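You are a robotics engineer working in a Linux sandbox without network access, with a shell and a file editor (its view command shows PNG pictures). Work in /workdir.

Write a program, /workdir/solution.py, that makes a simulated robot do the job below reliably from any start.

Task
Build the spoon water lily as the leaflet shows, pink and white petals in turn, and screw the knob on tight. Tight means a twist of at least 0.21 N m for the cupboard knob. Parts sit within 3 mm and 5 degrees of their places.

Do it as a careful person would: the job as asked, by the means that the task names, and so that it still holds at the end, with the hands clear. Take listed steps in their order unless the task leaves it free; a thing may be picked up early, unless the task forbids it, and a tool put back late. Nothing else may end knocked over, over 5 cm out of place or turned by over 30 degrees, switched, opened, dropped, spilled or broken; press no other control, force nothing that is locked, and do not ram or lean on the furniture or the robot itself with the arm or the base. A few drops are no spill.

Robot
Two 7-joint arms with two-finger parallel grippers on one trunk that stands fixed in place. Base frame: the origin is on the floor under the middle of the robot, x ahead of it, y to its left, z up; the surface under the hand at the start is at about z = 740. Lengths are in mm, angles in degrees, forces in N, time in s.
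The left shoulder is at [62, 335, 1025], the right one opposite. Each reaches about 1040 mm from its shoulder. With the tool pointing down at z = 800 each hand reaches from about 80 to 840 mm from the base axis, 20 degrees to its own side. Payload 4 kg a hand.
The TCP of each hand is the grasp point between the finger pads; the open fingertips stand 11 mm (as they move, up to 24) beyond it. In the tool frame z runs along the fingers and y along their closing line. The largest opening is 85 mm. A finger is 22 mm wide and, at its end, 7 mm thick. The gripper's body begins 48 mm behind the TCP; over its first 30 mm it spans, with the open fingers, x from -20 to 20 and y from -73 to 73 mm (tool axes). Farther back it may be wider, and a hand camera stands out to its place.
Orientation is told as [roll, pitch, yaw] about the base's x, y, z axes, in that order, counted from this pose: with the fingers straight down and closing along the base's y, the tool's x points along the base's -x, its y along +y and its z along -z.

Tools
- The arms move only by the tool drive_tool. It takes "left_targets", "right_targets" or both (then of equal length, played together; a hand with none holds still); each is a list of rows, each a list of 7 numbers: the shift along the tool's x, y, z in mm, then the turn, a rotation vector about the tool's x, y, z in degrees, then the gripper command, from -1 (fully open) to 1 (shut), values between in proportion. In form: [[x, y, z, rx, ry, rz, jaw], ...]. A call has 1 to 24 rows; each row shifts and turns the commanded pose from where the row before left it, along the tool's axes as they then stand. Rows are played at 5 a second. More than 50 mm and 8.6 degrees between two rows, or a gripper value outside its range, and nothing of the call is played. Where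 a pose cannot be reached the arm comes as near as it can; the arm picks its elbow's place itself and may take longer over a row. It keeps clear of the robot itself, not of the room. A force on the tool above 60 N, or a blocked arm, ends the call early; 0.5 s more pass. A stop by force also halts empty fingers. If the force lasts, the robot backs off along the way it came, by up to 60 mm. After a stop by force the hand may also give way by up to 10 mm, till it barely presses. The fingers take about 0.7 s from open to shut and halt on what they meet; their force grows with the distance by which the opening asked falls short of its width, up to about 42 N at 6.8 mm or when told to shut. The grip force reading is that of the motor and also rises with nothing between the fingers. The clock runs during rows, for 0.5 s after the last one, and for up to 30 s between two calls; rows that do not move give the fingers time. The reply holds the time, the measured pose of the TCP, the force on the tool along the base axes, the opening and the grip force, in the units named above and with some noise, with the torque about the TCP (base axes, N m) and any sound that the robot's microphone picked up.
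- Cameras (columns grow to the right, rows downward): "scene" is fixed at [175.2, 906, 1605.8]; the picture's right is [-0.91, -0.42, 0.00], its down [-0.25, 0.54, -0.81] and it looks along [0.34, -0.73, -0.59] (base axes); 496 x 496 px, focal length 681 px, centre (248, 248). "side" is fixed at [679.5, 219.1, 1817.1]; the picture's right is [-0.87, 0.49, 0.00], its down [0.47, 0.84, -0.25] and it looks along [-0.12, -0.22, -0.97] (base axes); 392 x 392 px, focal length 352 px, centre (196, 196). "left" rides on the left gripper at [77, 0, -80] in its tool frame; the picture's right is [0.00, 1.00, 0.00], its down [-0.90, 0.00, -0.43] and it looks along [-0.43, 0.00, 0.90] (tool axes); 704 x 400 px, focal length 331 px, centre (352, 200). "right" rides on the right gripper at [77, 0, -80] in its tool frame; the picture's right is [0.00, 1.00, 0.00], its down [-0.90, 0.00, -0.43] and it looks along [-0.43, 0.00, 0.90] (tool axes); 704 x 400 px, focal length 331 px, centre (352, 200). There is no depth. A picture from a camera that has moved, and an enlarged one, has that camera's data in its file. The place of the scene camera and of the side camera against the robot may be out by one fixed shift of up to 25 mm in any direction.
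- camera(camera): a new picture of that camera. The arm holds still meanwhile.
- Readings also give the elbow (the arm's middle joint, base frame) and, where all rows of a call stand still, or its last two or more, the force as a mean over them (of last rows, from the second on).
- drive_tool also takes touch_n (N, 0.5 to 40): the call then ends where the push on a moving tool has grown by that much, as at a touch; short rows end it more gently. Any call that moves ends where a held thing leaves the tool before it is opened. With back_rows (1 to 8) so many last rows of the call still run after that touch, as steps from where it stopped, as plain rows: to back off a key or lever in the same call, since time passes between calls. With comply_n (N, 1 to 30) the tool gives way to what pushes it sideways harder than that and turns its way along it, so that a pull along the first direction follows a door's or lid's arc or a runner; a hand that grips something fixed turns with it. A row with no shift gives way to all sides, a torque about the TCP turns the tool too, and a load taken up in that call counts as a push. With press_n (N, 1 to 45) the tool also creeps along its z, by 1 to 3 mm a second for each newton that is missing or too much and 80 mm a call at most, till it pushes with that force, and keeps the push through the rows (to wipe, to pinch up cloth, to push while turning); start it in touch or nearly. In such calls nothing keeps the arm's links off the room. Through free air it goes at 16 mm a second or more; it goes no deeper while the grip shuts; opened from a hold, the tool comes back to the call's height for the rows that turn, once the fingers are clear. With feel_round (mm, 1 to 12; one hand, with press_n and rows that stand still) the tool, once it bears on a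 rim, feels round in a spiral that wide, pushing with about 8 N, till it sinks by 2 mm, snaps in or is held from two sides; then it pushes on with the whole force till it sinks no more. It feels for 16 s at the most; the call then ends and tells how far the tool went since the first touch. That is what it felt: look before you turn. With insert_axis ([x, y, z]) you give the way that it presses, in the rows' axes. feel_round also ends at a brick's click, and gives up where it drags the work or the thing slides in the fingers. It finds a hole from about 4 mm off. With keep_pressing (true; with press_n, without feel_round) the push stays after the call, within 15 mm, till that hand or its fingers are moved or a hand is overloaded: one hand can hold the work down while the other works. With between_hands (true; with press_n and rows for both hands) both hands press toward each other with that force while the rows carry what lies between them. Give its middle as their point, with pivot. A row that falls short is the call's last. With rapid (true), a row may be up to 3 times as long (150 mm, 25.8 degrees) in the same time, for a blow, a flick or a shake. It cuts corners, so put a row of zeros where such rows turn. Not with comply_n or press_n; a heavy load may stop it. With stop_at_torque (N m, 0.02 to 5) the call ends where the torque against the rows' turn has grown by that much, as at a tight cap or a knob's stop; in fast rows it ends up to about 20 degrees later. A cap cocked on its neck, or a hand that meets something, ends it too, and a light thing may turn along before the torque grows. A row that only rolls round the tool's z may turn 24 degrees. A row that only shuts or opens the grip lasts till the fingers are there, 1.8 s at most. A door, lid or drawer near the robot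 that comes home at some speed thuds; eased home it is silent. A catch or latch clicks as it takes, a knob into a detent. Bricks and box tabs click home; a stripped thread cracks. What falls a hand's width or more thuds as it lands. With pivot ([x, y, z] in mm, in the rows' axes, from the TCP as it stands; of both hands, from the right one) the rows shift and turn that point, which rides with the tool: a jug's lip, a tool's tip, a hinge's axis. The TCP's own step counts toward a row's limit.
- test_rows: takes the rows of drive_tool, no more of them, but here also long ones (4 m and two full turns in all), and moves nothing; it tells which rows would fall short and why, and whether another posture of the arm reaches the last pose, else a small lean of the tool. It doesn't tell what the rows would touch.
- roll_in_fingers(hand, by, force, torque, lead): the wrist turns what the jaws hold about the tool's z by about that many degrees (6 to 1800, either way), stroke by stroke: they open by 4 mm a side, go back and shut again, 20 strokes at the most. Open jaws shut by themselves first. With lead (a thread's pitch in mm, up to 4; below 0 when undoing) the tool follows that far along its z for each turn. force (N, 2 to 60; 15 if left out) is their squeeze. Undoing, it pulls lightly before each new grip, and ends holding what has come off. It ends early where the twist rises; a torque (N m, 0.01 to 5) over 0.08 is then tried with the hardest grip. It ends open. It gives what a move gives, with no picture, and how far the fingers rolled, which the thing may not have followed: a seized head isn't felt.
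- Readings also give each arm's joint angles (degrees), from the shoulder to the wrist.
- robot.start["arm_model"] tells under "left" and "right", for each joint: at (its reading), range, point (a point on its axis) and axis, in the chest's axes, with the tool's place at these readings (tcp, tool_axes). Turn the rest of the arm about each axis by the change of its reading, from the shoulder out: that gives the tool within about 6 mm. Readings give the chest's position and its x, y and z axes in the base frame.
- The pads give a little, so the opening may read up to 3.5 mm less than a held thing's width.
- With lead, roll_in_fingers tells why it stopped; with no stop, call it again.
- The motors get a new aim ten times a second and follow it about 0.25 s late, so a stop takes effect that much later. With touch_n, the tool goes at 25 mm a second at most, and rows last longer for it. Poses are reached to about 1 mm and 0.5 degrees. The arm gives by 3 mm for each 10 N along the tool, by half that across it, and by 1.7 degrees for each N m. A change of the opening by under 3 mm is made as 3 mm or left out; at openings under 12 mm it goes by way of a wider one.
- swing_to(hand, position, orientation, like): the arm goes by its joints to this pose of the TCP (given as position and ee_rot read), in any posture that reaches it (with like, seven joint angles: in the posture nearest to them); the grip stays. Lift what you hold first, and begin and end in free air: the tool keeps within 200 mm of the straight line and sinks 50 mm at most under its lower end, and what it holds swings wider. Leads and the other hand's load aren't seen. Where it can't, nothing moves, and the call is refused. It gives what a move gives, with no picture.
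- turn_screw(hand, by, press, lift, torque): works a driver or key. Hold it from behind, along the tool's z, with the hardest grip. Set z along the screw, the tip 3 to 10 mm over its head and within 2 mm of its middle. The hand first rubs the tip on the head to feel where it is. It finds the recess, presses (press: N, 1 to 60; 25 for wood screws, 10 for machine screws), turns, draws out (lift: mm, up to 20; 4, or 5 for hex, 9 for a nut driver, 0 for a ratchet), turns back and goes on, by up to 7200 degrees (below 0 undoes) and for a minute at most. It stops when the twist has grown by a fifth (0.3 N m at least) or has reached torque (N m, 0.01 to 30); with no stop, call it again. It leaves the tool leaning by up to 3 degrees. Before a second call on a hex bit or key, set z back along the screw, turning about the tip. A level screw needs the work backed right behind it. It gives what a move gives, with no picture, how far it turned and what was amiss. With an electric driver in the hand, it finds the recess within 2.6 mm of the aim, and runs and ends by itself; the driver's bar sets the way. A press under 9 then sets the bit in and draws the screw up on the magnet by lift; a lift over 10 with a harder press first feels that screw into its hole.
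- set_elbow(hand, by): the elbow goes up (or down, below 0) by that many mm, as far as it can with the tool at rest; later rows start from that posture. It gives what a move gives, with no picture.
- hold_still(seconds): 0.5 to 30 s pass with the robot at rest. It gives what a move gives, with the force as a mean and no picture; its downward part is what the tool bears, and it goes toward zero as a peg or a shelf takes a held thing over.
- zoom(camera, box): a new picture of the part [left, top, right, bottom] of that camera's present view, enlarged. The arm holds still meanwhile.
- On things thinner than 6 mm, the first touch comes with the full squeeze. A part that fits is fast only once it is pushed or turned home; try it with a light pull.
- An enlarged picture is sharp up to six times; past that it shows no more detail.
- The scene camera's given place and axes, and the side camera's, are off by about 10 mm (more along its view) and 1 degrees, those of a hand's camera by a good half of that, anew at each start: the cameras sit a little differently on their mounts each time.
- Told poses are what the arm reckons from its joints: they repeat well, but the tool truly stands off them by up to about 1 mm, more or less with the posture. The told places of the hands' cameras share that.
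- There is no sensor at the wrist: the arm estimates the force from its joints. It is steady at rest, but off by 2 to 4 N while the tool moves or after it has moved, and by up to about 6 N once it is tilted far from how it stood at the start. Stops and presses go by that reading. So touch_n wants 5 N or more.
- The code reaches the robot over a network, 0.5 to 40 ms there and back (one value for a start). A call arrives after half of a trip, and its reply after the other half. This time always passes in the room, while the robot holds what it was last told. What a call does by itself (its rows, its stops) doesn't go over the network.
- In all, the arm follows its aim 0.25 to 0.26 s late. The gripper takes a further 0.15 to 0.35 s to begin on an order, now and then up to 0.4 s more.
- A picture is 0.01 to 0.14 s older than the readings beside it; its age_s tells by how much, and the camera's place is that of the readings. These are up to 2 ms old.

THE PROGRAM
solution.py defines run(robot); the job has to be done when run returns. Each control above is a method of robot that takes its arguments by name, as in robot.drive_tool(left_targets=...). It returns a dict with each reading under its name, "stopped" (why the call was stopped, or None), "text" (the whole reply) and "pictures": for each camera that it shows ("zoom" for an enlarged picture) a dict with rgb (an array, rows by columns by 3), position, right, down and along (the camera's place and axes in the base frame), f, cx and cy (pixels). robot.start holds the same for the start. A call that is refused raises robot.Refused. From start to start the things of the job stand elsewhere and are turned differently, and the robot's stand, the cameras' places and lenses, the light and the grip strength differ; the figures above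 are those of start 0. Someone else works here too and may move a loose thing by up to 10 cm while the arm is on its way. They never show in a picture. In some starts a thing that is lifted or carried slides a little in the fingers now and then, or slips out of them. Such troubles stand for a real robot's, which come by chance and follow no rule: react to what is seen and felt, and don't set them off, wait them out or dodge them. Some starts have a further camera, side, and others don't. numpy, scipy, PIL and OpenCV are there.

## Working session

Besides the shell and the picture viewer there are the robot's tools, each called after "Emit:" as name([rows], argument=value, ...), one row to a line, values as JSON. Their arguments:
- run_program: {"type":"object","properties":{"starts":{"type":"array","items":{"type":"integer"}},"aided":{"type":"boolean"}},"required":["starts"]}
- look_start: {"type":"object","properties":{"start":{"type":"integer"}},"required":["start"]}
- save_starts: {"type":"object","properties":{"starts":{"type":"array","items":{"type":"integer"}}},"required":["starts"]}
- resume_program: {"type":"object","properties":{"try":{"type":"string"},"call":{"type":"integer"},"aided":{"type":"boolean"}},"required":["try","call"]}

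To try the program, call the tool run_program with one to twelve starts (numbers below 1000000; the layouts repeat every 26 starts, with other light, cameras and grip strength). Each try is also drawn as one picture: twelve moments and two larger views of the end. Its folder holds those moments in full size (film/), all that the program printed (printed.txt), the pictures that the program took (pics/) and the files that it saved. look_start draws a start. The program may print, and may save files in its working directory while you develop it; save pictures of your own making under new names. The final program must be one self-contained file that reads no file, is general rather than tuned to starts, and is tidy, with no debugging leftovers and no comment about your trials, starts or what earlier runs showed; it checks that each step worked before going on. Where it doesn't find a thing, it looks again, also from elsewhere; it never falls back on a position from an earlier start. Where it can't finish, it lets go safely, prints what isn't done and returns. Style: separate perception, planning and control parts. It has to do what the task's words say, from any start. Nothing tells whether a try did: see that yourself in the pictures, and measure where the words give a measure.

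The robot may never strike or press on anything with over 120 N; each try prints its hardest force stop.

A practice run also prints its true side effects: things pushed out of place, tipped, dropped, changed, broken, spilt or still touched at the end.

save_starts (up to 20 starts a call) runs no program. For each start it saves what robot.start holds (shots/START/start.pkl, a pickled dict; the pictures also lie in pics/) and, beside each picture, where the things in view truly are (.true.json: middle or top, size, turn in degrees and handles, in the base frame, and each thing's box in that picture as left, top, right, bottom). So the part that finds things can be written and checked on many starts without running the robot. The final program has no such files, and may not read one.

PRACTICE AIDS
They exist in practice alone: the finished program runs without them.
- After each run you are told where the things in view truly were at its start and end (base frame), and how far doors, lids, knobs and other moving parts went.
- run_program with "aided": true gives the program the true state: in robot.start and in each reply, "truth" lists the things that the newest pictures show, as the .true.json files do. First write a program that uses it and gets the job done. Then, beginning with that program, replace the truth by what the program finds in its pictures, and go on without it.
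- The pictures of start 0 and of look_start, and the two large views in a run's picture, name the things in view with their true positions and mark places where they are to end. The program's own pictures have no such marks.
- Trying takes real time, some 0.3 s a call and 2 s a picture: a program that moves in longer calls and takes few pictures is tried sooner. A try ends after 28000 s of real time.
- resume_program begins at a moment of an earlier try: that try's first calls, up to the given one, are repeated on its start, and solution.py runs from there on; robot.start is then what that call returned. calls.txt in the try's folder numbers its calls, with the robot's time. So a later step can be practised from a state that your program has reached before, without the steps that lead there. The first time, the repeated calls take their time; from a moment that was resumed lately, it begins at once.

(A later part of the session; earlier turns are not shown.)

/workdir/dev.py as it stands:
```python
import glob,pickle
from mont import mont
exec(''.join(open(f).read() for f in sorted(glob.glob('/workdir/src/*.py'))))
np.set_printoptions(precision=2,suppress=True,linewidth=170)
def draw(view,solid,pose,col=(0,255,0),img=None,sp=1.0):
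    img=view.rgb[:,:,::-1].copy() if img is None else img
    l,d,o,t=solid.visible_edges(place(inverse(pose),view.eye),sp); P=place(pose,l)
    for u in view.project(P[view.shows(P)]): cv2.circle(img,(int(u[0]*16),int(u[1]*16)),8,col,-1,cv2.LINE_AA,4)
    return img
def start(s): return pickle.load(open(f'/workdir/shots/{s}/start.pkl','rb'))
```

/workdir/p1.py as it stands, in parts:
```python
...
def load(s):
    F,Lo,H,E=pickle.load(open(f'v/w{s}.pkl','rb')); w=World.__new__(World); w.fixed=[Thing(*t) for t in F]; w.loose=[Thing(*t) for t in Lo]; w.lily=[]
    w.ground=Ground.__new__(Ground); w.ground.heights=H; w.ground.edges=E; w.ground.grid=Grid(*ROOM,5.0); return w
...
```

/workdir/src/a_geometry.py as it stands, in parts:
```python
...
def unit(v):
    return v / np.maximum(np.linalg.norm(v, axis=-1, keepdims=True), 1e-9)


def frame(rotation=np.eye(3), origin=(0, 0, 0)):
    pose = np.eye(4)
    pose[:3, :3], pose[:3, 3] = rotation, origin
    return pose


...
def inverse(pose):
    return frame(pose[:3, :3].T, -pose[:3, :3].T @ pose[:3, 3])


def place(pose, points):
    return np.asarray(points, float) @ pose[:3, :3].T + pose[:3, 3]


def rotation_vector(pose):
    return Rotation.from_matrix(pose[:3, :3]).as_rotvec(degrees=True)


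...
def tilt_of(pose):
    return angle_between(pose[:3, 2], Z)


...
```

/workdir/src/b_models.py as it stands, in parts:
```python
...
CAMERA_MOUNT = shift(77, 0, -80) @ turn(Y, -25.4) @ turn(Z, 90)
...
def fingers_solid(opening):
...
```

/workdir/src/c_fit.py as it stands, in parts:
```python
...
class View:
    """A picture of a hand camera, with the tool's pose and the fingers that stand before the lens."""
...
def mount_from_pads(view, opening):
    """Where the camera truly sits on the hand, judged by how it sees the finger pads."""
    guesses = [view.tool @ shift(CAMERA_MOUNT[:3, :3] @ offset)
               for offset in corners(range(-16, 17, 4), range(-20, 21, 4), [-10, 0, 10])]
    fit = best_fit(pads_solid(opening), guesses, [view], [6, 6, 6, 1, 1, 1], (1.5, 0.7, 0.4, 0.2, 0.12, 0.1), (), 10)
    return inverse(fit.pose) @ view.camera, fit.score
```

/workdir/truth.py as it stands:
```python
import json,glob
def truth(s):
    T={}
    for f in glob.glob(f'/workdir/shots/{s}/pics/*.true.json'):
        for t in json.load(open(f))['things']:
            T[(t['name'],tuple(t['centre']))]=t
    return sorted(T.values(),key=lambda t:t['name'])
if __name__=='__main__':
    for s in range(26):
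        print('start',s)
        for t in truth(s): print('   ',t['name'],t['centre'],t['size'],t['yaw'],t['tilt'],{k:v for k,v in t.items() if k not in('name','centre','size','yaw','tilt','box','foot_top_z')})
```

Emit:
run_program(starts=[15,16,17,18,19,20,21,22,23,24,25])

```text
start 15: the program ran to its end; ended at 74 s after 56 calls; force stops 0; side effects: none; picture: runs/024_start15/film.png
truly, at the start (base frame, mm): lily stand middle [390.0, 117.0, 795.0], turned 82.0 degrees; tart tin middle [536.0, -223.0, 748.0], turned -86.0 degrees; large hub middle [837.0, -414.0, 756.0], turned 179.0 degrees; soup spoon middle [519.0, 312.0, 743.0], turned 25.0 degrees; soup spoon middle [753.0, 395.0, 743.0], turned 167.0 degrees; soup spoon middle [693.0, 236.0, 743.0], turned -85.0 degrees; soup spoon middle [638.0, -67.0, 743.0], turned 19.0 degrees; soup spoon middle [687.0, 91.0, 743.0], turned -136.0 degrees; soup spoon middle [540.0, 415.0, 743.0], turned 175.0 degrees; soup spoon middle [785.0, 280.0, 743.0], turned 49.0 degrees; soup spoon middle [414.0, 275.0, 743.0], turned -1.0 degrees; small hub middle [533.0, -379.0, 761.0], turned 139.0 degrees; teaspoon middle [667.0, -411.0, 742.0], turned 120.0 degrees; teaspoon middle [587.0, 35.0, 742.0], turned 160.0 degrees; teaspoon middle [400.0, -337.0, 742.0], turned -70.0 degrees; teaspoon middle [721.0, -129.0, 760.0], turned -164.0 degrees
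truly, at the end (base frame, mm): lily stand middle [390.0, 117.0, 795.0], turned 82.0 degrees; tart tin middle [536.0, -223.0, 748.0], turned -86.0 degrees; large hub middle [837.0, -414.0, 756.0], turned 179.0 degrees; soup spoon middle [519.0, 312.0, 743.0], turned 25.0 degrees; soup spoon middle [753.0, 395.0, 743.0], turned 167.0 degrees; soup spoon middle [693.0, 236.0, 743.0], turned -85.0 degrees; soup spoon middle [638.0, -67.0, 743.0], turned 19.0 degrees; soup spoon middle [687.0, 91.0, 743.0], turned -136.0 degrees; soup spoon middle [540.0, 415.0, 743.0], turned 175.0 degrees; soup spoon middle [785.0, 280.0, 743.0], turned 49.0 degrees; soup spoon middle [414.0, 275.0, 743.0], turned -1.0 degrees; small hub middle [533.0, -379.0, 761.0], turned 139.0 degrees; teaspoon middle [667.0, -411.0, 742.0], turned 120.0 degrees; teaspoon middle [587.0, 35.0, 742.0], turned 160.0 degrees; teaspoon middle [400.0, -337.0, 742.0], turned -70.0 degrees; teaspoon middle [721.0, -129.0, 760.0], turned -164.0 degrees
missing [] leaflet 1 cal [0.83, 0.83] t 73.9 cpu 46

start 16: the program ran to its end; ended at 76 s after 59 calls; force stops 0; side effects: none; picture: runs/024_start16/film.png
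truly, at the start (base frame, mm): lily stand middle [654.0, -153.0, 795.0], turned 96.0 degrees; tart tin middle [470.0, -207.0, 748.0], turned -179.0 degrees; large hub middle [525.0, -450.0, 756.0], turned -90.0 degrees; soup spoon middle [828.0, 166.0, 743.0], turned 123.0 degrees; soup spoon middle [329.0, 172.0, 743.0], turned 30.0 degrees; soup spoon middle [616.0, 120.0, 760.0], turned -9.0 degrees; soup spoon middle [436.0, -18.0, 743.0], turned -83.0 degrees; soup spoon middle [756.0, 299.0, 743.0], turned 65.0 degrees; soup spoon middle [474.0, 267.0, 743.0], turned -117.0 degrees; soup spoon middle [506.0, -15.0, 743.0], turned -23.0 degrees; soup spoon middle [473.0, 99.0, 743.0], turned 60.0 degrees; small hub middle [427.0, -352.0, 761.0], turned -42.0 degrees; teaspoon middle [615.0, 38.0, 742.0], turned -44.0 degrees; teaspoon middle [507.0, -357.0, 742.0], turned 40.0 degrees; teaspoon middle [663.0, -436.0, 742.0], turned 3.0 degrees; teaspoon middle [691.0, -293.0, 761.0], turned -146.0 degrees
truly, at the end (base frame, mm): lily stand middle [654.0, -153.0, 795.0], turned 96.0 degrees; tart tin middle [470.0, -207.0, 748.0], turned -179.0 degrees; large hub middle [525.0, -450.0, 756.0], turned -90.0 degrees; soup spoon middle [828.0, 166.0, 743.0], turned 123.0 degrees; soup spoon middle [329.0, 172.0, 743.0], turned 30.0 degrees; soup spoon middle [616.0, 120.0, 760.0], turned -9.0 degrees; soup spoon middle [436.0, -18.0, 743.0], turned -83.0 degrees; soup spoon middle [756.0, 299.0, 743.0], turned 65.0 degrees; soup spoon middle [474.0, 267.0, 743.0], turned -117.0 degrees; soup spoon middle [506.0, -15.0, 743.0], turned -23.0 degrees; soup spoon middle [473.0, 99.0, 743.0], turned 60.0 degrees; small hub middle [427.0, -352.0, 761.0], turned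 -42.0 degrees; teaspoon middle [615.0, 38.0, 742.0], turned -44.0 degrees; teaspoon middle [507.0, -357.0, 742.0], turned 40.0 degrees; teaspoon middle [663.0, -436.0, 742.0], turned 3.0 degrees; teaspoon middle [691.0, -293.0, 761.0], turned -146.0 degrees
missing [] leaflet 1 cal [0.75, 0.83] t 76.2 cpu 48

start 17: the program ran to its end; ended at 84 s after 56 calls; force stops 0; side effects: none; picture: runs/024_start17/film.png
truly, at the start (base frame, mm): lily stand middle [695.0, 75.0, 795.0], turned -80.0 degrees; tart tin middle [540.0, -249.0, 748.0], turned -96.0 degrees; large hub middle [532.0, -373.0, 756.0], turned -97.0 degrees; soup spoon middle [563.0, 297.0, 743.0], turned 99.0 degrees; soup spoon middle [381.0, 320.0, 743.0], turned -71.0 degrees; soup spoon middle [504.0, 407.0, 743.0], turned 113.0 degrees; soup spoon middle [543.0, -41.0, 743.0], turned -40.0 degrees; soup spoon middle [518.0, 191.0, 743.0], turned 136.0 degrees; soup spoon middle [697.0, 230.0, 743.0], turned -84.0 degrees; soup spoon middle [750.0, 295.0, 743.0], turned 23.0 degrees; soup spoon middle [694.0, 508.0, 743.0], turned -92.0 degrees; small hub middle [415.0, -148.0, 761.0], turned -2.0 degrees; teaspoon middle [561.0, 13.0, 742.0], turned 137.0 degrees; teaspoon middle [650.0, -393.0, 742.0], turned 0.0 degrees; teaspoon middle [658.0, -277.0, 760.0], turned 91.0 degrees; teaspoon middle [672.0, -90.0, 742.0], turned 0.0 degrees
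truly, at the end (base frame, mm): lily stand middle [695.0, 75.0, 795.0], turned -80.0 degrees; tart tin middle [540.0, -249.0, 748.0], turned -96.0 degrees; large hub middle [532.0, -373.0, 756.0], turned -97.0 degrees; soup spoon middle [563.0, 297.0, 743.0], turned 99.0 degrees; soup spoon middle [381.0, 320.0, 743.0], turned -71.0 degrees; soup spoon middle [504.0, 407.0, 743.0], turned 113.0 degrees; soup spoon middle [543.0, -41.0, 743.0], turned -40.0 degrees; soup spoon middle [518.0, 191.0, 743.0], turned 136.0 degrees; soup spoon middle [697.0, 230.0, 743.0], turned -84.0 degrees; soup spoon middle [750.0, 295.0, 743.0], turned 23.0 degrees; soup spoon middle [694.0, 508.0, 743.0], turned -92.0 degrees; small hub middle [415.0, -148.0, 761.0], turned -2.0 degrees; teaspoon middle [561.0, 13.0, 742.0], turned 137.0 degrees; teaspoon middle [650.0, -393.0, 742.0], turned 0.0 degrees; teaspoon middle [658.0, -277.0, 760.0], turned 91.0 degrees; teaspoon middle [672.0, -90.0, 742.0], turned 0.0 degrees
missing [] leaflet 1 cal [0.82, 0.83] t 84.0 cpu 47

start 18: the program ran to its end; ended at 73 s after 56 calls; force stops 0; side effects: none; picture: runs/024_start18/film.png
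truly, at the start (base frame, mm): lily stand middle [553.0, 46.0, 795.0], turned 86.0 degrees; tart tin middle [572.0, -273.0, 748.0], turned -93.0 degrees; large hub middle [420.0, -391.0, 756.0], turned -37.0 degrees; soup spoon middle [558.0, 204.0, 743.0], turned 4.0 degrees; soup spoon middle [834.0, 352.0, 743.0], turned -101.0 degrees; soup spoon middle [631.0, 287.0, 767.0], turned 172.0 degrees; soup spoon middle [788.0, -131.0, 743.0], turned 122.0 degrees; soup spoon middle [475.0, 236.0, 743.0], turned 77.0 degrees; soup spoon middle [650.0, 356.0, 763.0], turned 23.0 degrees; soup spoon middle [684.0, 498.0, 743.0], turned -78.0 degrees; soup spoon middle [737.0, 117.0, 743.0], turned -41.0 degrees; small hub middle [601.0, -454.0, 761.0], turned 6.0 degrees; teaspoon middle [710.0, -227.0, 765.0], turned -176.0 degrees; teaspoon middle [539.0, -175.0, 742.0], turned 10.0 degrees; teaspoon middle [675.0, -109.0, 742.0], turned 97.0 degrees; teaspoon middle [810.0, -482.0, 742.0], turned 44.0 degrees
truly, at the end (base frame, mm): lily stand middle [553.0, 46.0, 795.0], turned 86.0 degrees; tart tin middle [572.0, -273.0, 748.0], turned -93.0 degrees; large hub middle [420.0, -391.0, 756.0], turned -37.0 degrees; soup spoon middle [558.0, 204.0, 743.0], turned 4.0 degrees; soup spoon middle [834.0, 352.0, 743.0], turned -101.0 degrees; soup spoon middle [631.0, 287.0, 767.0], turned 172.0 degrees; soup spoon middle [788.0, -131.0, 743.0], turned 122.0 degrees; soup spoon middle [475.0, 236.0, 743.0], turned 77.0 degrees; soup spoon middle [650.0, 356.0, 763.0], turned 23.0 degrees; soup spoon middle [684.0, 498.0, 743.0], turned -78.0 degrees; soup spoon middle [737.0, 117.0, 743.0], turned -41.0 degrees; small hub middle [601.0, -454.0, 761.0], turned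 6.0 degrees; teaspoon middle [710.0, -227.0, 765.0], turned -176.0 degrees; teaspoon middle [539.0, -175.0, 742.0], turned 10.0 degrees; teaspoon middle [675.0, -109.0, 742.0], turned 97.0 degrees; teaspoon middle [810.0, -482.0, 742.0], turned 44.0 degrees
missing [] leaflet 1 cal [0.82, 0.83] t 73.0 cpu 48

start 19: the program ran to its end; ended at 75 s after 56 calls; force stops 0; side effects: none; picture: runs/024_start19/film.png
truly, at the start (base frame, mm): lily stand middle [625.0, 50.0, 795.0], turned -90.0 degrees; tart tin middle [324.0, -217.0, 748.0], turned -149.0 degrees; large hub middle [407.0, -15.0, 756.0], turned 76.0 degrees; soup spoon middle [492.0, 480.0, 743.0], turned 31.0 degrees; soup spoon middle [618.0, 155.0, 743.0], turned -177.0 degrees; soup spoon middle [483.0, 366.0, 743.0], turned -8.0 degrees; soup spoon middle [578.0, 235.0, 767.0], turned 180.0 degrees; soup spoon middle [773.0, 387.0, 743.0], turned -27.0 degrees; soup spoon middle [385.0, 145.0, 743.0], turned 53.0 degrees; soup spoon middle [685.0, 164.0, 743.0], turned 59.0 degrees; soup spoon middle [513.0, -44.0, 743.0], turned 93.0 degrees; small hub middle [498.0, -154.0, 761.0], turned -60.0 degrees; teaspoon middle [717.0, -2.0, 742.0], turned -89.0 degrees; teaspoon middle [640.0, -54.0, 742.0], turned 174.0 degrees; teaspoon middle [585.0, -137.0, 742.0], turned -99.0 degrees; teaspoon middle [484.0, -308.0, 742.0], turned -128.0 degrees
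truly, at the end (base frame, mm): lily stand middle [625.0, 50.0, 795.0], turned -90.0 degrees; tart tin middle [324.0, -217.0, 748.0], turned -149.0 degrees; large hub middle [407.0, -15.0, 756.0], turned 76.0 degrees; soup spoon middle [492.0, 480.0, 743.0], turned 31.0 degrees; soup spoon middle [618.0, 155.0, 743.0], turned -177.0 degrees; soup spoon middle [483.0, 366.0, 743.0], turned -8.0 degrees; soup spoon middle [578.0, 235.0, 767.0], turned 180.0 degrees; soup spoon middle [773.0, 387.0, 743.0], turned -27.0 degrees; soup spoon middle [385.0, 145.0, 743.0], turned 53.0 degrees; soup spoon middle [685.0, 164.0, 743.0], turned 59.0 degrees; soup spoon middle [513.0, -44.0, 743.0], turned 93.0 degrees; small hub middle [498.0, -154.0, 761.0], turned -60.0 degrees; teaspoon middle [717.0, -2.0, 742.0], turned -89.0 degrees; teaspoon middle [640.0, -54.0, 742.0], turned 174.0 degrees; teaspoon middle [585.0, -137.0, 742.0], turned -99.0 degrees; teaspoon middle [484.0, -308.0, 742.0], turned -128.0 degrees
missing [] leaflet 1 cal [0.81, 0.83] t 74.7 cpu 46

start 20: the program ran to its end; ended at 72 s after 56 calls; force stops 0; side effects: none; picture: runs/024_start20/film.png
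truly, at the start (base frame, mm): lily stand middle [672.0, -33.0, 795.0], turned -114.0 degrees; tart tin middle [565.0, -278.0, 748.0], turned 94.0 degrees; large hub middle [361.0, -374.0, 756.0], turned -57.0 degrees; soup spoon middle [545.0, 417.0, 743.0], turned -28.0 degrees; soup spoon middle [567.0, 261.0, 743.0], turned 86.0 degrees; soup spoon middle [437.0, 279.0, 743.0], turned -149.0 degrees; soup spoon middle [502.0, 139.0, 743.0], turned -122.0 degrees; soup spoon middle [837.0, 316.0, 743.0], turned -156.0 degrees; soup spoon middle [675.0, 461.0, 743.0], turned -103.0 degrees; soup spoon middle [540.0, 2.0, 743.0], turned 161.0 degrees; soup spoon middle [794.0, 205.0, 743.0], turned 24.0 degrees; small hub middle [691.0, -492.0, 761.0], turned -66.0 degrees; teaspoon middle [749.0, 98.0, 742.0], turned 171.0 degrees; teaspoon middle [425.0, -220.0, 742.0], turned 102.0 degrees; teaspoon middle [842.0, -533.0, 742.0], turned 114.0 degrees; teaspoon middle [734.0, -216.0, 760.0], turned -161.0 degrees
truly, at the end (base frame, mm): lily stand middle [672.0, -33.0, 795.0], turned -114.0 degrees; tart tin middle [565.0, -278.0, 748.0], turned 94.0 degrees; large hub middle [361.0, -374.0, 756.0], turned -57.0 degrees; soup spoon middle [545.0, 417.0, 743.0], turned -28.0 degrees; soup spoon middle [567.0, 261.0, 743.0], turned 86.0 degrees; soup spoon middle [437.0, 279.0, 743.0], turned -149.0 degrees; soup spoon middle [502.0, 139.0, 743.0], turned -122.0 degrees; soup spoon middle [837.0, 316.0, 743.0], turned -156.0 degrees; soup spoon middle [675.0, 461.0, 743.0], turned -103.0 degrees; soup spoon middle [540.0, 2.0, 743.0], turned 161.0 degrees; soup spoon middle [794.0, 205.0, 743.0], turned 24.0 degrees; small hub middle [691.0, -492.0, 761.0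], turned -66.0 degrees; teaspoon middle [749.0, 98.0, 742.0], turned 171.0 degrees; teaspoon middle [425.0, -220.0, 742.0], turned 102.0 degrees; teaspoon middle [842.0, -533.0, 742.0], turned 114.0 degrees; teaspoon middle [734.0, -216.0, 760.0], turned -161.0 degrees
missing [] leaflet 1 cal [0.77, 0.84] t 72.5 cpu 47

start 21: the program ran to its end; ended at 71 s after 55 calls; force stops 0; side effects: none; picture: runs/024_start21/film.png
truly, at the start (base frame, mm): lily stand middle [625.0, -50.0, 795.0], turned -90.0 degrees; tart tin middle [479.0, -286.0, 748.0], turned 61.0 degrees; large hub middle [528.0, -473.0, 756.0], turned 87.0 degrees; soup spoon middle [507.0, 248.0, 743.0], turned -103.0 degrees; soup spoon middle [512.0, 50.0, 743.0], turned -87.0 degrees; soup spoon middle [593.0, 52.0, 743.0], turned 96.0 degrees; soup spoon middle [562.0, -153.0, 743.0], turned -166.0 degrees; soup spoon middle [556.0, 427.0, 743.0], turned 11.0 degrees; soup spoon middle [734.0, 341.0, 756.0], turned 173.0 degrees; soup spoon middle [857.0, 254.0, 743.0], turned -152.0 degrees; soup spoon middle [417.0, 93.0, 743.0], turned -96.0 degrees; small hub middle [627.0, -484.0, 761.0], turned -86.0 degrees; teaspoon middle [723.0, -183.0, 742.0], turned 50.0 degrees; teaspoon middle [608.0, -280.0, 750.0], turned -84.0 degrees; teaspoon middle [597.0, -398.0, 742.0], turned 90.0 degrees; teaspoon middle [665.0, -159.0, 742.0], turned 155.0 degrees
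truly, at the end (base frame, mm): lily stand middle [625.0, -50.0, 795.0], turned -90.0 degrees; tart tin middle [479.0, -286.0, 748.0], turned 61.0 degrees; large hub middle [528.0, -473.0, 756.0], turned 87.0 degrees; soup spoon middle [507.0, 248.0, 743.0], turned -103.0 degrees; soup spoon middle [512.0, 50.0, 743.0], turned -87.0 degrees; soup spoon middle [593.0, 52.0, 743.0], turned 96.0 degrees; soup spoon middle [562.0, -153.0, 743.0], turned -166.0 degrees; soup spoon middle [556.0, 427.0, 743.0], turned 11.0 degrees; soup spoon middle [734.0, 341.0, 756.0], turned 173.0 degrees; soup spoon middle [857.0, 254.0, 743.0], turned -152.0 degrees; soup spoon middle [417.0, 93.0, 743.0], turned -96.0 degrees; small hub middle [627.0, -484.0, 761.0], turned -86.0 degrees; teaspoon middle [723.0, -183.0, 742.0], turned 50.0 degrees; teaspoon middle [608.0, -280.0, 750.0], turned -84.0 degrees; teaspoon middle [597.0, -398.0, 742.0], turned 90.0 degrees; teaspoon middle [665.0, -159.0, 742.0], turned 155.0 degrees
missing [] leaflet 1 cal [0.82, 0.84] t 71.2 cpu 45

start 22: the program ran to its end; ended at 72 s after 56 calls; force stops 0; side effects: none; picture: runs/024_start22/film.png
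truly, at the start (base frame, mm): lily stand middle [620.0, 2.0, 795.0], turned -93.0 degrees; tart tin middle [412.0, -213.0, 748.0], turned 140.0 degrees; large hub middle [395.0, -379.0, 756.0], turned -140.0 degrees; soup spoon middle [710.0, 386.0, 743.0], turned 39.0 degrees; soup spoon middle [361.0, 157.0, 743.0], turned 87.0 degrees; soup spoon middle [467.0, -70.0, 743.0], turned 179.0 degrees; soup spoon middle [440.0, 330.0, 743.0], turned 23.0 degrees; soup spoon middle [497.0, 193.0, 743.0], turned -114.0 degrees; soup spoon middle [746.0, 291.0, 743.0], turned -28.0 degrees; soup spoon middle [375.0, -8.0, 743.0], turned 14.0 degrees; soup spoon middle [576.0, 112.0, 743.0], turned 1.0 degrees; small hub middle [879.0, -342.0, 761.0], turned -75.0 degrees; teaspoon middle [717.0, 39.0, 742.0], turned 79.0 degrees; teaspoon middle [722.0, -410.0, 742.0], turned 148.0 degrees; teaspoon middle [686.0, -282.0, 760.0], turned 8.0 degrees; teaspoon middle [584.0, -221.0, 742.0], turned 102.0 degrees
truly, at the end (base frame, mm): lily stand middle [620.0, 2.0, 795.0], turned -93.0 degrees; tart tin middle [412.0, -213.0, 748.0], turned 140.0 degrees; large hub middle [395.0, -379.0, 756.0], turned -140.0 degrees; soup spoon middle [710.0, 386.0, 743.0], turned 39.0 degrees; soup spoon middle [361.0, 157.0, 743.0], turned 87.0 degrees; soup spoon middle [467.0, -70.0, 743.0], turned 179.0 degrees; soup spoon middle [440.0, 330.0, 743.0], turned 23.0 degrees; soup spoon middle [497.0, 193.0, 743.0], turned -114.0 degrees; soup spoon middle [746.0, 291.0, 743.0], turned -28.0 degrees; soup spoon middle [375.0, -8.0, 743.0], turned 14.0 degrees; soup spoon middle [576.0, 112.0, 743.0], turned 1.0 degrees; small hub middle [879.0, -342.0, 761.0], turned -75.0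 degrees; teaspoon middle [717.0, 39.0, 742.0], turned 79.0 degrees; teaspoon middle [722.0, -410.0, 742.0], turned 148.0 degrees; teaspoon middle [686.0, -282.0, 760.0], turned 8.0 degrees; teaspoon middle [584.0, -221.0, 742.0], turned 102.0 degrees
missing [] leaflet 1 cal [0.82, 0.82] t 71.9 cpu 46

start 23: the program ran to its end; ended at 82 s after 56 calls; force stops 0; side effects: none; picture: runs/024_start23/film.png
truly, at the start (base frame, mm): lily stand middle [389.0, 67.0, 795.0], turned 58.0 degrees; tart tin middle [488.0, -168.0, 748.0], turned -108.0 degrees; large hub middle [483.0, -309.0, 756.0], turned -99.0 degrees; soup spoon middle [479.0, 203.0, 743.0], turned 12.0 degrees; soup spoon middle [625.0, 568.0, 743.0], turned -113.0 degrees; soup spoon middle [418.0, 384.0, 743.0], turned -125.0 degrees; soup spoon middle [557.0, -8.0, 743.0], turned 84.0 degrees; soup spoon middle [733.0, 471.0, 743.0], turned 61.0 degrees; soup spoon middle [607.0, 381.0, 763.0], turned -20.0 degrees; soup spoon middle [804.0, 315.0, 743.0], turned 78.0 degrees; soup spoon middle [701.0, 232.0, 743.0], turned 63.0 degrees; small hub middle [818.0, -313.0, 761.0], turned -121.0 degrees; teaspoon middle [750.0, -60.0, 742.0], turned -172.0 degrees; teaspoon middle [452.0, -66.0, 742.0], turned 15.0 degrees; teaspoon middle [732.0, -16.0, 742.0], turned 92.0 degrees; teaspoon middle [633.0, 10.0, 742.0], turned 105.0 degrees
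truly, at the end (base frame, mm): lily stand middle [389.0, 67.0, 795.0], turned 58.0 degrees; tart tin middle [488.0, -168.0, 748.0], turned -108.0 degrees; large hub middle [483.0, -309.0, 756.0], turned -99.0 degrees; soup spoon middle [479.0, 203.0, 743.0], turned 12.0 degrees; soup spoon middle [625.0, 568.0, 743.0], turned -113.0 degrees; soup spoon middle [418.0, 384.0, 743.0], turned -125.0 degrees; soup spoon middle [557.0, -8.0, 743.0], turned 84.0 degrees; soup spoon middle [733.0, 471.0, 743.0], turned 61.0 degrees; soup spoon middle [607.0, 381.0, 763.0], turned -20.0 degrees; soup spoon middle [804.0, 315.0, 743.0], turned 78.0 degrees; soup spoon middle [701.0, 232.0, 743.0], turned 63.0 degrees; small hub middle [818.0, -313.0, 761.0], turned -121.0 degrees; teaspoon middle [750.0, -60.0, 742.0], turned -172.0 degrees; teaspoon middle [452.0, -66.0, 742.0], turned 15.0 degrees; teaspoon middle [732.0, -16.0, 742.0], turned 92.0 degrees; teaspoon middle [633.0, 10.0, 742.0], turned 105.0 degrees
missing [] leaflet 1 cal [0.82, 0.82] t 81.6 cpu 43

start 24: the program ran to its end; ended at 70 s after 55 calls; force stops 0; side effects: none; picture: runs/024_start24/film.png
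truly, at the start (base frame, mm): lily stand middle [649.0, 18.0, 795.0], turned -128.0 degrees; tart tin middle [465.0, -212.0, 748.0], turned 92.0 degrees; large hub middle [571.0, -484.0, 756.0], turned 173.0 degrees; soup spoon middle [421.0, 373.0, 743.0], turned -1.0 degrees; soup spoon middle [894.0, 327.0, 743.0], turned 50.0 degrees; soup spoon middle [537.0, 27.0, 743.0], turned 180.0 degrees; soup spoon middle [730.0, 296.0, 743.0], turned 25.0 degrees; soup spoon middle [812.0, 442.0, 743.0], turned -145.0 degrees; soup spoon middle [449.0, 223.0, 743.0], turned -62.0 degrees; soup spoon middle [728.0, 199.0, 743.0], turned -96.0 degrees; soup spoon middle [509.0, 88.0, 743.0], turned 178.0 degrees; small hub middle [895.0, -277.0, 761.0], turned -165.0 degrees; teaspoon middle [638.0, -383.0, 742.0], turned 16.0 degrees; teaspoon middle [448.0, -129.0, 742.0], turned 123.0 degrees; teaspoon middle [658.0, -98.0, 742.0], turned 2.0 degrees; teaspoon middle [575.0, -216.0, 742.0], turned -104.0 degrees
truly, at the end (base frame, mm): lily stand middle [649.0, 18.0, 795.0], turned -128.0 degrees; tart tin middle [465.0, -212.0, 748.0], turned 92.0 degrees; large hub middle [571.0, -484.0, 756.0], turned 173.0 degrees; soup spoon middle [421.0, 373.0, 743.0], turned -1.0 degrees; soup spoon middle [894.0, 327.0, 743.0], turned 50.0 degrees; soup spoon middle [537.0, 27.0, 743.0], turned 180.0 degrees; soup spoon middle [730.0, 296.0, 743.0], turned 25.0 degrees; soup spoon middle [812.0, 442.0, 743.0], turned -145.0 degrees; soup spoon middle [449.0, 223.0, 743.0], turned -62.0 degrees; soup spoon middle [728.0, 199.0, 743.0], turned -96.0 degrees; soup spoon middle [509.0, 88.0, 743.0], turned 178.0 degrees; small hub middle [895.0, -277.0, 761.0], turned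 -165.0 degrees; teaspoon middle [638.0, -383.0, 742.0], turned 16.0 degrees; teaspoon middle [448.0, -129.0, 742.0], turned 123.0 degrees; teaspoon middle [658.0, -98.0, 742.0], turned 2.0 degrees; teaspoon middle [575.0, -216.0, 742.0], turned -104.0 degrees
missing [] leaflet 1 cal [0.81, 0.84] t 70.2 cpu 46

start 25: the program ran to its end; ended at 71 s after 55 calls; force stops 0; side effects: none; picture: runs/024_start25/film.png
truly, at the start (base frame, mm): lily stand middle [593.0, -8.0, 795.0], turned -177.0 degrees; tart tin middle [380.0, -110.0, 748.0], turned -69.0 degrees; large hub middle [454.0, -316.0, 756.0], turned 22.0 degrees; soup spoon middle [467.0, 97.0, 743.0], turned -101.0 degrees; soup spoon middle [380.0, 184.0, 743.0], turned -93.0 degrees; soup spoon middle [733.0, 30.0, 743.0], turned -137.0 degrees; soup spoon middle [610.0, 123.0, 761.0], turned 93.0 degrees; soup spoon middle [790.0, 343.0, 743.0], turned -145.0 degrees; soup spoon middle [464.0, 406.0, 743.0], turned -145.0 degrees; soup spoon middle [746.0, 110.0, 743.0], turned 129.0 degrees; soup spoon middle [454.0, 292.0, 743.0], turned -168.0 degrees; small hub middle [671.0, -419.0, 761.0], turned 46.0 degrees; teaspoon middle [777.0, -424.0, 742.0], turned 109.0 degrees; teaspoon middle [657.0, -112.0, 742.0], turned -13.0 degrees; teaspoon middle [546.0, -212.0, 742.0], turned 18.0 degrees; teaspoon middle [613.0, -126.0, 742.0], turned 162.0 degrees
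truly, at the end (base frame, mm): lily stand middle [593.0, -8.0, 795.0], turned -177.0 degrees; tart tin middle [380.0, -110.0, 748.0], turned -69.0 degrees; large hub middle [454.0, -316.0, 756.0], turned 22.0 degrees; soup spoon middle [467.0, 97.0, 743.0], turned -101.0 degrees; soup spoon middle [380.0, 184.0, 743.0], turned -93.0 degrees; soup spoon middle [733.0, 30.0, 743.0], turned -137.0 degrees; soup spoon middle [610.0, 123.0, 761.0], turned 93.0 degrees; soup spoon middle [790.0, 343.0, 743.0], turned -145.0 degrees; soup spoon middle [464.0, 406.0, 743.0], turned -145.0 degrees; soup spoon middle [746.0, 110.0, 743.0], turned 129.0 degrees; soup spoon middle [454.0, 292.0, 743.0], turned -168.0 degrees; small hub middle [671.0, -419.0, 761.0], turned 46.0 degrees; teaspoon middle [777.0, -424.0, 742.0], turned 109.0 degrees; teaspoon middle [657.0, -112.0, 742.0], turned -13.0 degrees; teaspoon middle [546.0, -212.0, 742.0], turned 18.0 degrees; teaspoon middle [613.0, -126.0, 742.0], turned 162.0 degrees
missing [] leaflet 1 cal [0.82, 0.84] t 71.3 cpu 45
```

```bash
cd /workdir && for s in $(seq 0 25); do d=$(ls -d runs/02[234]_start$s); cp $d/world.pkl v/w$s.pkl; ln -sf ../$d/views.pkl v/views$s.pkl; done
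cat > sv.py <<'E'
from p1 import *
from truth import truth
def views(s): return [View(p,t,m,fingers_solid(85)) for p,t,m in pickle.load(open(f'v/views{s}.pkl','rb'))]
MID={'teaspoon':[28.6,0,17.5],'pink spoon':[39.6,0,20],'white spoon':[39.6,0,20],'stand':[0,0,55.5],'tin':[0,0,8],'large hub':[0,0,16],'small hub':[0,0,21.5]}
NAME={'lily stand':['stand'],'tart tin':['tin'],'soup spoon':['pink spoon','white spoon']}
def compare(s,w):
    out=[]
    for t in truth(s):
        c=[x for x in w.loose if x.kind in NAME.get(t['name'],[t['name']]) and x.kind in MID]
        if not c: continue
        d=[place(x.pose,MID[x.kind])-t['centre'] for x in c]; k=int(np.argmin(np.linalg.norm(d,axis=1))); x=c[k]
        dt=tilt_of(x.pose)-t['tilt']
        out.append((np.linalg.norm(d[k]),dt,x.kind,d[k].round(1).tolist(),t['centre'],t['tilt'],round(x.score,2)))
    return out
if __name__=='__main__':
    for s in range(26):
        w=load(s); o=compare(s,w); print(s,'med %.1f'%np.median([a[0] for a in o]),'minscore %.2f'%min(t.score for t in w.loose),[(round(a[1]),)+a[2:] for a in o if a[0]>3.5 or abs(a[1])>8],[(t.kind,round(tilt_of(t.pose))) for t in w.loose if tilt_of(t.pose)>40])
E
python sv.py 2>&1 | cut -c1-330
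```

```text
0 med 2.2 minscore 0.64 [(0, 'pink spoon', [-1.7, 1.2, 3.9], [736.0, 2.0, 743.0], 24, 0.78), (-1, 'teaspoon', [2.1, 2.3, 1.6], [868.0, -415.0, 742.0], 28, 0.72)] []
1 med 1.5 minscore 0.70 [(-9, 'white spoon', [0.1, -4.3, -2.6], [442.0, 81.0, 743.0], 23, 0.83)] []
2 med 1.4 minscore 0.64 [(-1, 'pink spoon', [1.9, 1.0, -3.6], [693.0, 61.0, 743.0], 23, 0.79), (1, 'white spoon', [1.8, 2.3, -2.9], [648.0, 181.0, 767.0], 4, 0.83), (-1, 'teaspoon', [-2.7, -0.7, -3.7], [369.0, 17.0, 742.0], 28, 0.8)] []
3 med 2.0 minscore 0.64 [] []
4 med 1.8 minscore 0.64 [(-1, 'white spoon', [-0.1, -0.1, 5.6], [402.0, -43.0, 743.0], 23, 0.76)] [('teaspoon', 170)]
5 med 1.5 minscore 0.61 [] []
6 med 6.2 minscore 0.60 [(1, 'stand', [1.0, 2.6, -6.4], [622.0, 75.0, 795.0], 0, 0.81), (0, 'white spoon', [-1.4, 8.0, -4.4], [400.0, 213.0, 743.0], 23, 0.83), (-3, 'pink spoon', [-1.6, 4.2, -6.5], [549.0, 337.0, 743.0], 23, 0.81), (6, 'white spoon', [4.7, 2.4, -7.6], [777.0, 358.0, 743.0], 23, 0.8), (1, 'pink spoon', [-1.2, 4.5
7 med 1.7 minscore 0.62 [] []
8 med 1.5 minscore 0.63 [(148, 'pink spoon', [3.4, -2.2, 17.3], [735.0, 357.0, 743.0], 24, 0.63)] [('pink spoon', 172)]
9 med 1.8 minscore 0.71 [(0, 'white spoon', [-1.4, 0.2, 3.4], [675.0, 171.0, 743.0], 24, 0.79)] []
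10 med 1.3 minscore 0.65 [] []
11 med 2.1 minscore 0.64 [(1, 'stand', [0.4, 0.0, 4.3], [746.0, 124.0, 795.0], 0, 0.81), (0, 'teaspoon', [-0.1, 1.4, 4.6], [513.0, -41.0, 742.0], 28, 0.8), (0, 'teaspoon', [-2.2, -0.2, 5.1], [754.0, 34.0, 742.0], 28, 0.81)] []
12 med 1.6 minscore 0.61 [(-2, 'pink spoon', [-3.3, -0.0, -4.2], [364.0, 56.0, 743.0], 23, 0.8), (1, 'pink spoon', [1.4, 2.1, -3.3], [767.0, 175.0, 743.0], 23, 0.79)] []
13 med 7.2 minscore 0.62 [(1, 'stand', [-2.2, 2.9, 9.0], [643.0, 11.0, 795.0], 0, 0.79), (1, 'small hub', [6.0, -0.7, -16.2], [598.0, -369.0, 761.0], 0, 0.83), (-7, 'white spoon', [2.3, -1.2, 5.9], [379.0, 101.0, 743.0], 23, 0.76), (-1, 'white spoon', [-2.1, 2.7, 8.0], [649.0, 118.0, 743.0], 23, 0.79), (-1, 'pink spoon', [-4.0, 
14 med 2.1 minscore 0.58 [(-6, 'white spoon', [-24.9, -2.4, 26.7], [860.0, 138.0, 743.0], 23, 0.76)] []
15 med 1.3 minscore 0.70 [] []
16 med 2.9 minscore 0.60 [(1, 'white spoon', [0.9, 3.8, -4.1], [828.0, 166.0, 743.0], 23, 0.74), (1, 'pink spoon', [0.7, 2.0, -3.6], [329.0, 172.0, 743.0], 23, 0.84), (0, 'white spoon', [1.9, 1.8, -3.5], [616.0, 120.0, 760.0], 3, 0.82), (-1, 'white spoon', [1.0, 2.3, -2.7], [756.0, 299.0, 743.0], 23, 0.79), (-4, 'white spoon', [
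17 med 1.6 minscore 0.63 [] []
18 med 1.6 minscore 0.63 [] []
19 med 2.6 minscore 0.62 [(0, 'stand', [-2.2, -0.6, 4.6], [625.0, 50.0, 795.0], 0, 0.8), (-2, 'pink spoon', [-2.9, -1.3, 2.8], [618.0, 155.0, 743.0], 23, 0.82), (-1, 'white spoon', [-1.8, -0.4, 3.5], [685.0, 164.0, 743.0], 23, 0.8), (1, 'teaspoon', [-2.5, -0.5, 3.6], [717.0, -2.0, 742.0], 28, 0.81), (-2, 'teaspoon', [-2.8, 0.1, 
20 med 1.5 minscore 0.58 [(-1, 'pink spoon', [2.6, 1.3, -2.9], [794.0, 205.0, 743.0], 23, 0.8)] []
21 med 1.7 minscore 0.55 [] [('teaspoon', 167)]
22 med 2.7 minscore 0.59 [(0, 'stand', [-0.8, -0.2, 6.6], [620.0, 2.0, 795.0], 0, 0.82), (2, 'white spoon', [0.9, 0.9, 4.3], [467.0, -70.0, 743.0], 23, 0.82), (-1, 'white spoon', [5.0, -1.1, 10.6], [375.0, -8.0, 743.0], 23, 0.82), (0, 'pink spoon', [0.3, -1.3, 4.4], [576.0, 112.0, 743.0], 23, 0.82), (1, 'teaspoon', [-1.4, 0.0, 6
23 med 1.9 minscore 0.61 [(-1, 'teaspoon', [1.3, -0.1, -3.4], [633.0, 10.0, 742.0], 28, 0.79)] []
24 med 2.5 minscore 0.58 [(0, 'small hub', [1.2, -1.7, 3.1], [895.0, -277.0, 761.0], 0, 0.81), (0, 'teaspoon', [2.5, -1.2, 2.3], [638.0, -383.0, 742.0], 28, 0.79), (-1, 'teaspoon', [2.4, 0.7, 5.7], [448.0, -129.0, 742.0], 30, 0.8)] []
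25 med 1.9 minscore 0.62 [(2, 'white spoon', [-1.6, -1.8, 3.6], [733.0, 30.0, 743.0], 24, 0.81)] []
```

```bash
cd /workdir && ls runs/023_start13/pics | head -30 | tr '\n' ' '; cat runs/023_start13/pics/$(ls runs/023_start13/pics | grep json | sed -n 5p); head -14 runs/023_start13/calls.txt | cut -c1-150; cat > c4.py <<'E'
from sv import *
for s in range(26):
    V=views(s); o=[]
    for v in (V[0],V[2],V[3],V[5]):
        d=inverse(CAMERA_MOUNT)@v.mount; x=np.r_[d[:3,3],rotation_vector(d)].round(1).tolist()
        if x not in o: o.append(x)
    print(s,*o,'f',V[0].focal/2,V[3].focal/2)
E
python c4.py
```

```text
000_left.json 000_left.png 000_right.json 000_right.png 000_scene.json 000_scene.png 000_side.json 000_side.png 011_zoom.json 011_zoom.png 015_zoom.json 015_zoom.png 019_zoom.json 019_zoom.png 022_right.json 022_right.png 023_zoom.json 023_zoom.png 024_zoom.json 024_zoom.png 025_zoom.json 025_zoom.png 026_zoom.json 026_zoom.png 031_zoom.json 031_zoom.png 035_zoom.json 035_zoom.png 039_right.json 039_right.png {"position": [521.3, -389.9, 1150.2], "right": [-0.9813, 0.002, -0.1925], "down": [0.036, 0.9842, -0.1732], "along": [0.189, -0.1769, -0.9659], "f": 609.6, "cx": 352.9, "cy": 31.8, "age_s": 0.034}1 7.7 s swing_to
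2 15.3 s swing_to
3 22.8 s swing_to
4 30.3 s swing_to
5 31.4 s drive_tool
6 32.4 s hold_still
7 32.4 s zoom
8 35.5 s drive_tool
9 36.5 s hold_still
10 36.5 s zoom
11 39.6 s drive_tool
12 40.6 s hold_still
13 40.6 s zoom
14 43.8 s drive_tool
0 [-3.4, -4.9, -4.6, -0.5, 0.5, -0.3] [-6.7, -0.9, -7.7, -0.2, -0.6, -0.5] f 331.2 331.2
1 [-2.8, 4.5, -10.6, -0.1, -0.3, -0.4] [-5.7, -5.4, 4.3, -0.6, 0.2, -0.1] f 331.2 331.2
2 [-1.7, 2.0, 10.9, -0.4, -0.6, -0.5] [1.7, -7.3, -3.0, -0.3, 0.4, 0.0] f 331.2 331.2
3 [1.1, -3.5, -11.1, -0.5, -0.4, -0.4] [-2.0, -0.5, 9.0, -0.6, -0.1, -0.1] f 331.2 331.2
4 [4.0, 4.6, 15.3, 0.2, 1.0, -0.4] [4.0, -4.0, 4.8, 0.2, -0.2, -0.2] f 331.2 331.2
5 [-2.3, 5.4, -6.0, -0.7, 0.4, 0.2] [8.1, -3.3, 7.2, -0.1, 0.7, 0.1] f 331.2 331.2
6 [-3.3, 3.9, -0.2, 0.3, -0.0, -0.5] [-1.2, -1.9, 6.2, -0.3, 0.0, 0.2] f 331.2 331.2
7 [4.4, 0.6, 4.1, -0.2, -0.6, -0.6] [2.9, -4.2, 2.6, -0.5, -0.2, 0.1] f 331.2 331.2
8 [-2.1, 1.8, -2.3, -0.1, 0.1, -0.5] [3.2, 3.1, 4.9, -0.5, -0.2, 0.1] f 331.2 331.2
9 [6.1, 1.3, -2.1, -0.4, -0.7, -0.1] [-1.7, 1.2, -1.7, -0.4, -0.1, -0.2] f 331.2 331.2
10 [-5.8, 0.5, -0.5, -0.4, 0.3, -0.5] [1.0, 1.5, 10.6, -0.2, -0.3, -0.1] f 331.2 331.2
11 [4.0, -0.7, -5.2, -0.2, 0.0, 0.1] [-6.1, 0.4, 12.1, -0.3, -0.3, -0.3] f 331.2 331.2
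12 [-3.1, -4.7, -1.9, -0.2, -0.2, 0.4] [-0.2, 5.0, -14.6, 0.3, 0.8, -0.5] f 331.2 331.2
13 [2.0, 1.3, 4.1, 0.3, -0.8, 0.3] [2.1, -2.6, 2.3, -1.2, -0.7, -0.7] [1.5, 5.5, -1.1, 0.5, -0.4, 0.4] f 331.2 331.2
14 [-3.4, -0.4, 10.4, -0.7, -0.1, -0.3] [-3.0, -4.2, 2.8, -0.5, -0.2, 0.4] f 331.2 331.2
15 [-0.2, 3.0, 4.7, -0.4, 0.0, 0.4] [-5.8, 2.3, 8.8, 0.6, 0.4, 0.4] f 331.2 331.2
16 [2.8, -4.5, 0.9, -0.7, 0.4, 0.1] [-1.3, -0.2, 2.0, -0.0, -0.2, -0.6] f 331.2 331.2
17 [2.7, 3.6, -13.4, -0.5, -0.0, -0.1] [-4.0, -6.3, -5.7, 0.3, -0.3, -0.1] f 331.2 331.2
18 [3.0, -0.7, -6.3, -0.2, 0.1, 0.4] [-4.6, -1.2, -8.1, -0.1, 0.2, -0.3] f 331.2 331.2
19 [2.9, 1.5, -4.6, -0.3, 0.5, -0.5] [6.9, -5.3, -3.7, -0.5, 0.4, 0.6] f 331.2 331.2
20 [2.9, 6.9, 5.8, -0.4, -0.2, 0.1] [-0.3, 1.7, -10.4, -0.0, 0.1, -0.0] f 331.2 331.2
21 [7.2, 3.3, 1.7, 0.2, 1.0, 0.0] [4.8, -1.9, -6.8, -0.4, -0.4, -0.1] f 331.2 331.2
22 [-3.5, -2.7, 4.0, 0.5, -0.3, -0.1] [-1.4, -3.5, -6.7, -0.4, -0.1, -0.2] f 331.2 331.2
23 [-0.3, 1.9, 7.1, 0.6, 0.2, -0.3] [-0.5, -2.3, 6.5, 0.2, -0.3, 0.3] f 331.2 331.2
24 [5.4, 2.4, 3.1, 0.2, -0.6, -0.0] [-1.4, -2.9, 9.0, -0.3, 0.8, 0.6] f 331.2 331.2
25 [0.3, 6.8, 0.7, -0.5, 0.1, -0.3] [3.8, -3.2, 0.7, -0.1, 0.6, -0.1] f 331.2 331.2
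```

```bash
cd /workdir && cat > c5.py <<'E'
from sv import *
import json
def padviews(s):
    d=glob.glob(f'runs/02[234]_start{s}')[0]; out=[]
    for f in sorted(glob.glob(d+'/pics/*_zoom.json')):
        j=json.load(open(f))
        if abs(j['f']-662.4)>3: out.append((f,j,cv2.imread(f[:-4]+'png')[:,:,::-1].copy()))
    return out
if __name__=='__main__':
    I=[padviews(13)[0][2],padviews(13)[2][2],padviews(6)[1][2],padviews(0)[0][2]]
    cv2.imwrite('v/a.png',np.vstack([np.hstack(I[:2]),np.hstack(I[2:])])[:,:,::-1])
    print([(s,len(padviews(s))) for s in range(26)])
E
python c5.py
```

```text
[(0, 2), (1, 2), (2, 2), (3, 2), (4, 2), (5, 2), (6, 10), (7, 2), (8, 2), (9, 2), (10, 2), (11, 2), (12, 2), (13, 6), (14, 2), (15, 2), (16, 3), (17, 2), (18, 2), (19, 2), (20, 2), (21, 2), (22, 2), (23, 2), (24, 2), (25, 2)]
```

View /workdir/v/a.png

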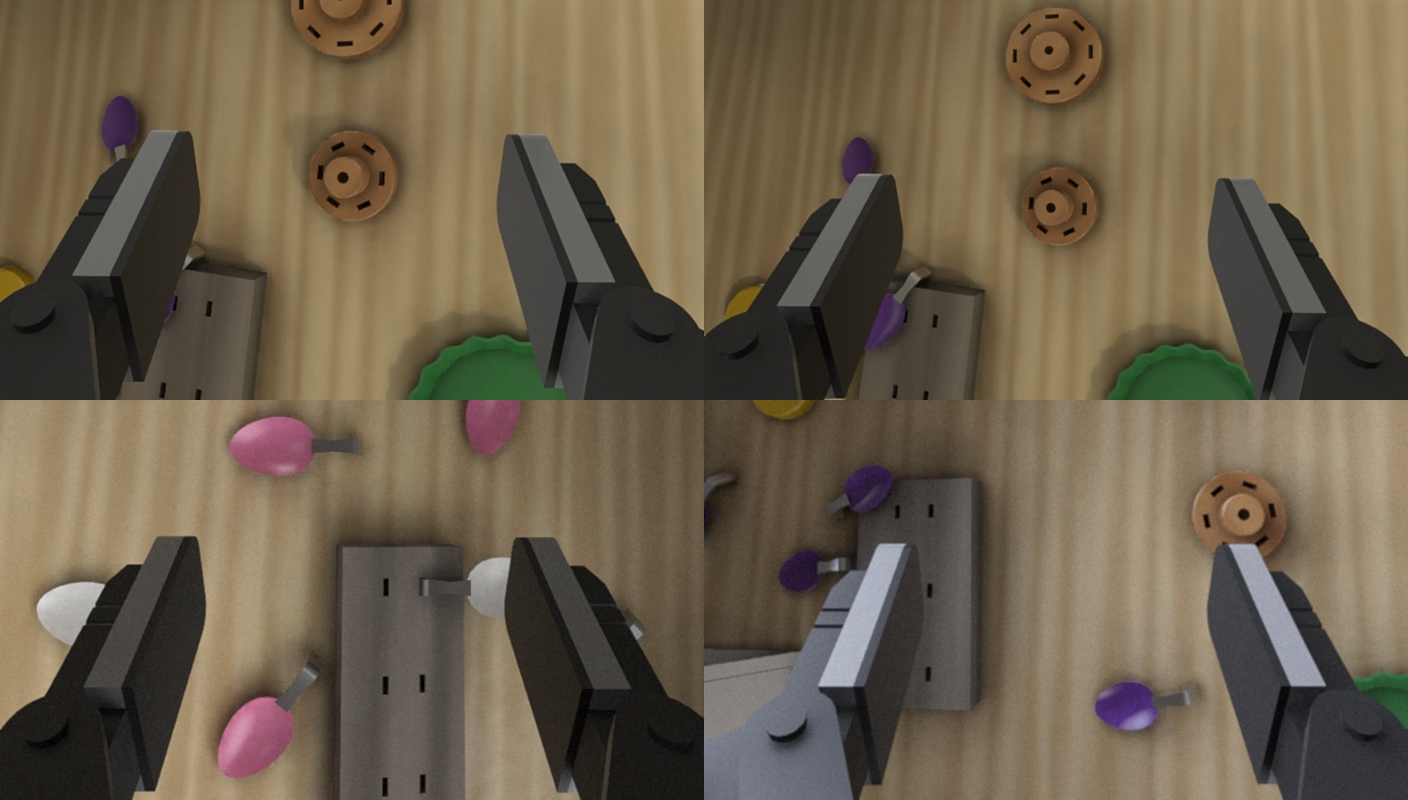

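```bash
cd /workdir && cat > c6.py <<'E'
from c5 import *
def pv(j,rgb,w):
    C=frame(np.c_[unit(np.array(j['right'])),unit(np.array(j['down'])),unit(np.array(j['along']))],j['position']); U,_,Vt=np.linalg.svd(C[:3,:3]); C[:3,:3]=U@Vt
    return View({'rgb':rgb,**j},C@inverse(CAMERA_MOUNT),CAMERA_MOUNT,fingers_solid(round(w)))
def show(m): d=inverse(CAMERA_MOUNT)@m; return np.r_[d[:3,3],rotation_vector(d)].round(2).tolist()
if __name__=='__main__':
  for s,ks in((13,range(6)),(6,range(1,7)),(16,range(3))):
    P=padviews(s)
    for k in ks:
        f,j,rgb=P[k]; w={0:60}.get(0); w=min((60,45,70),key=lambda w:abs({60:610,45:610*98/83,70:610*98/108}[w]-j['f']))
        v=pv(j,rgb,w); t=time.time(); m,sc=mount_from_pads(v,w); print(s,k,w,j['f'],show(m),'%.2f'%sc,'%.1fs'%(time.time()-t))
E
python c6.py; grep -n "drive_tool\|zoom" runs/023_start6/calls.txt | sed -n 14,24p
```

```text
13 0 60 609.6 [2.06, -0.62, 1.89, -0.26, -0.65, -0.52] 0.79 1.7s
13 1 60 608.7 [7.72, -2.4, -3.35, -1.36, -0.06, -0.51] 0.71 1.7s
13 2 70 526.7 [0.74, -1.35, 3.49, -0.45, -0.51, -1.49] 0.78 1.6s
13 3 70 581.5 [6.49, -0.4, -1.03, -0.64, -0.43, -0.41] 0.73 1.6s
13 4 70 576.2 [-9.77, 0.38, -4.31, -0.77, -0.82, -0.55] 0.58 1.6s
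13 5 60 609.6 [1.48, 6.0, -0.32, 0.76, -0.38, 0.44] 0.83 1.7s
6 1 60 609.6 [-3.24, -0.84, 4.71, -0.36, 0.8, -0.78] 0.60 1.7s
6 2 60 584.1 [5.77, -2.52, -0.92, -1.34, 0.36, -0.19] 0.72 1.6s
6 3 70 514.8 [-6.81, -0.61, 10.89, -0.65, 1.38, -2.07] 0.52 1.5s
6 4 60 586.1 [-1.18, -1.6, 5.84, -0.01, 0.12, 0.03] 0.66 1.7s
6 5 60 584.1 [-7.27, -3.1, -2.1, -1.43, -0.14, -0.15] 0.73 1.6s
6 6 70 514.8 [-0.71, -2.34, 4.8, -0.19, -0.12, -0.13] 0.65 1.6s
16 0 60 609.6 [2.69, -4.41, 1.18, -0.68, 0.38, 0.09] 0.84 1.6s
16 1 60 609.6 [-1.33, 1.78, -1.33, 0.05, -0.09, -0.5] 0.83 1.6s
16 2 60 648.4 [4.85, 0.78, -5.6, -0.85, 0.24, -0.66] 0.66 1.7s
28:28 34.7 s zoom
29:29 34.8 s zoom
34:34 63.5 s drive_tool
36:36 64.5 s zoom
37:37 67.7 s drive_tool
39:39 68.8 s zoom
40:40 72.4 s drive_tool
42:42 73.4 s zoom
43:43 76.8 s drive_tool
46:46 77.9 s zoom
47:47 77.9 s zoom
```

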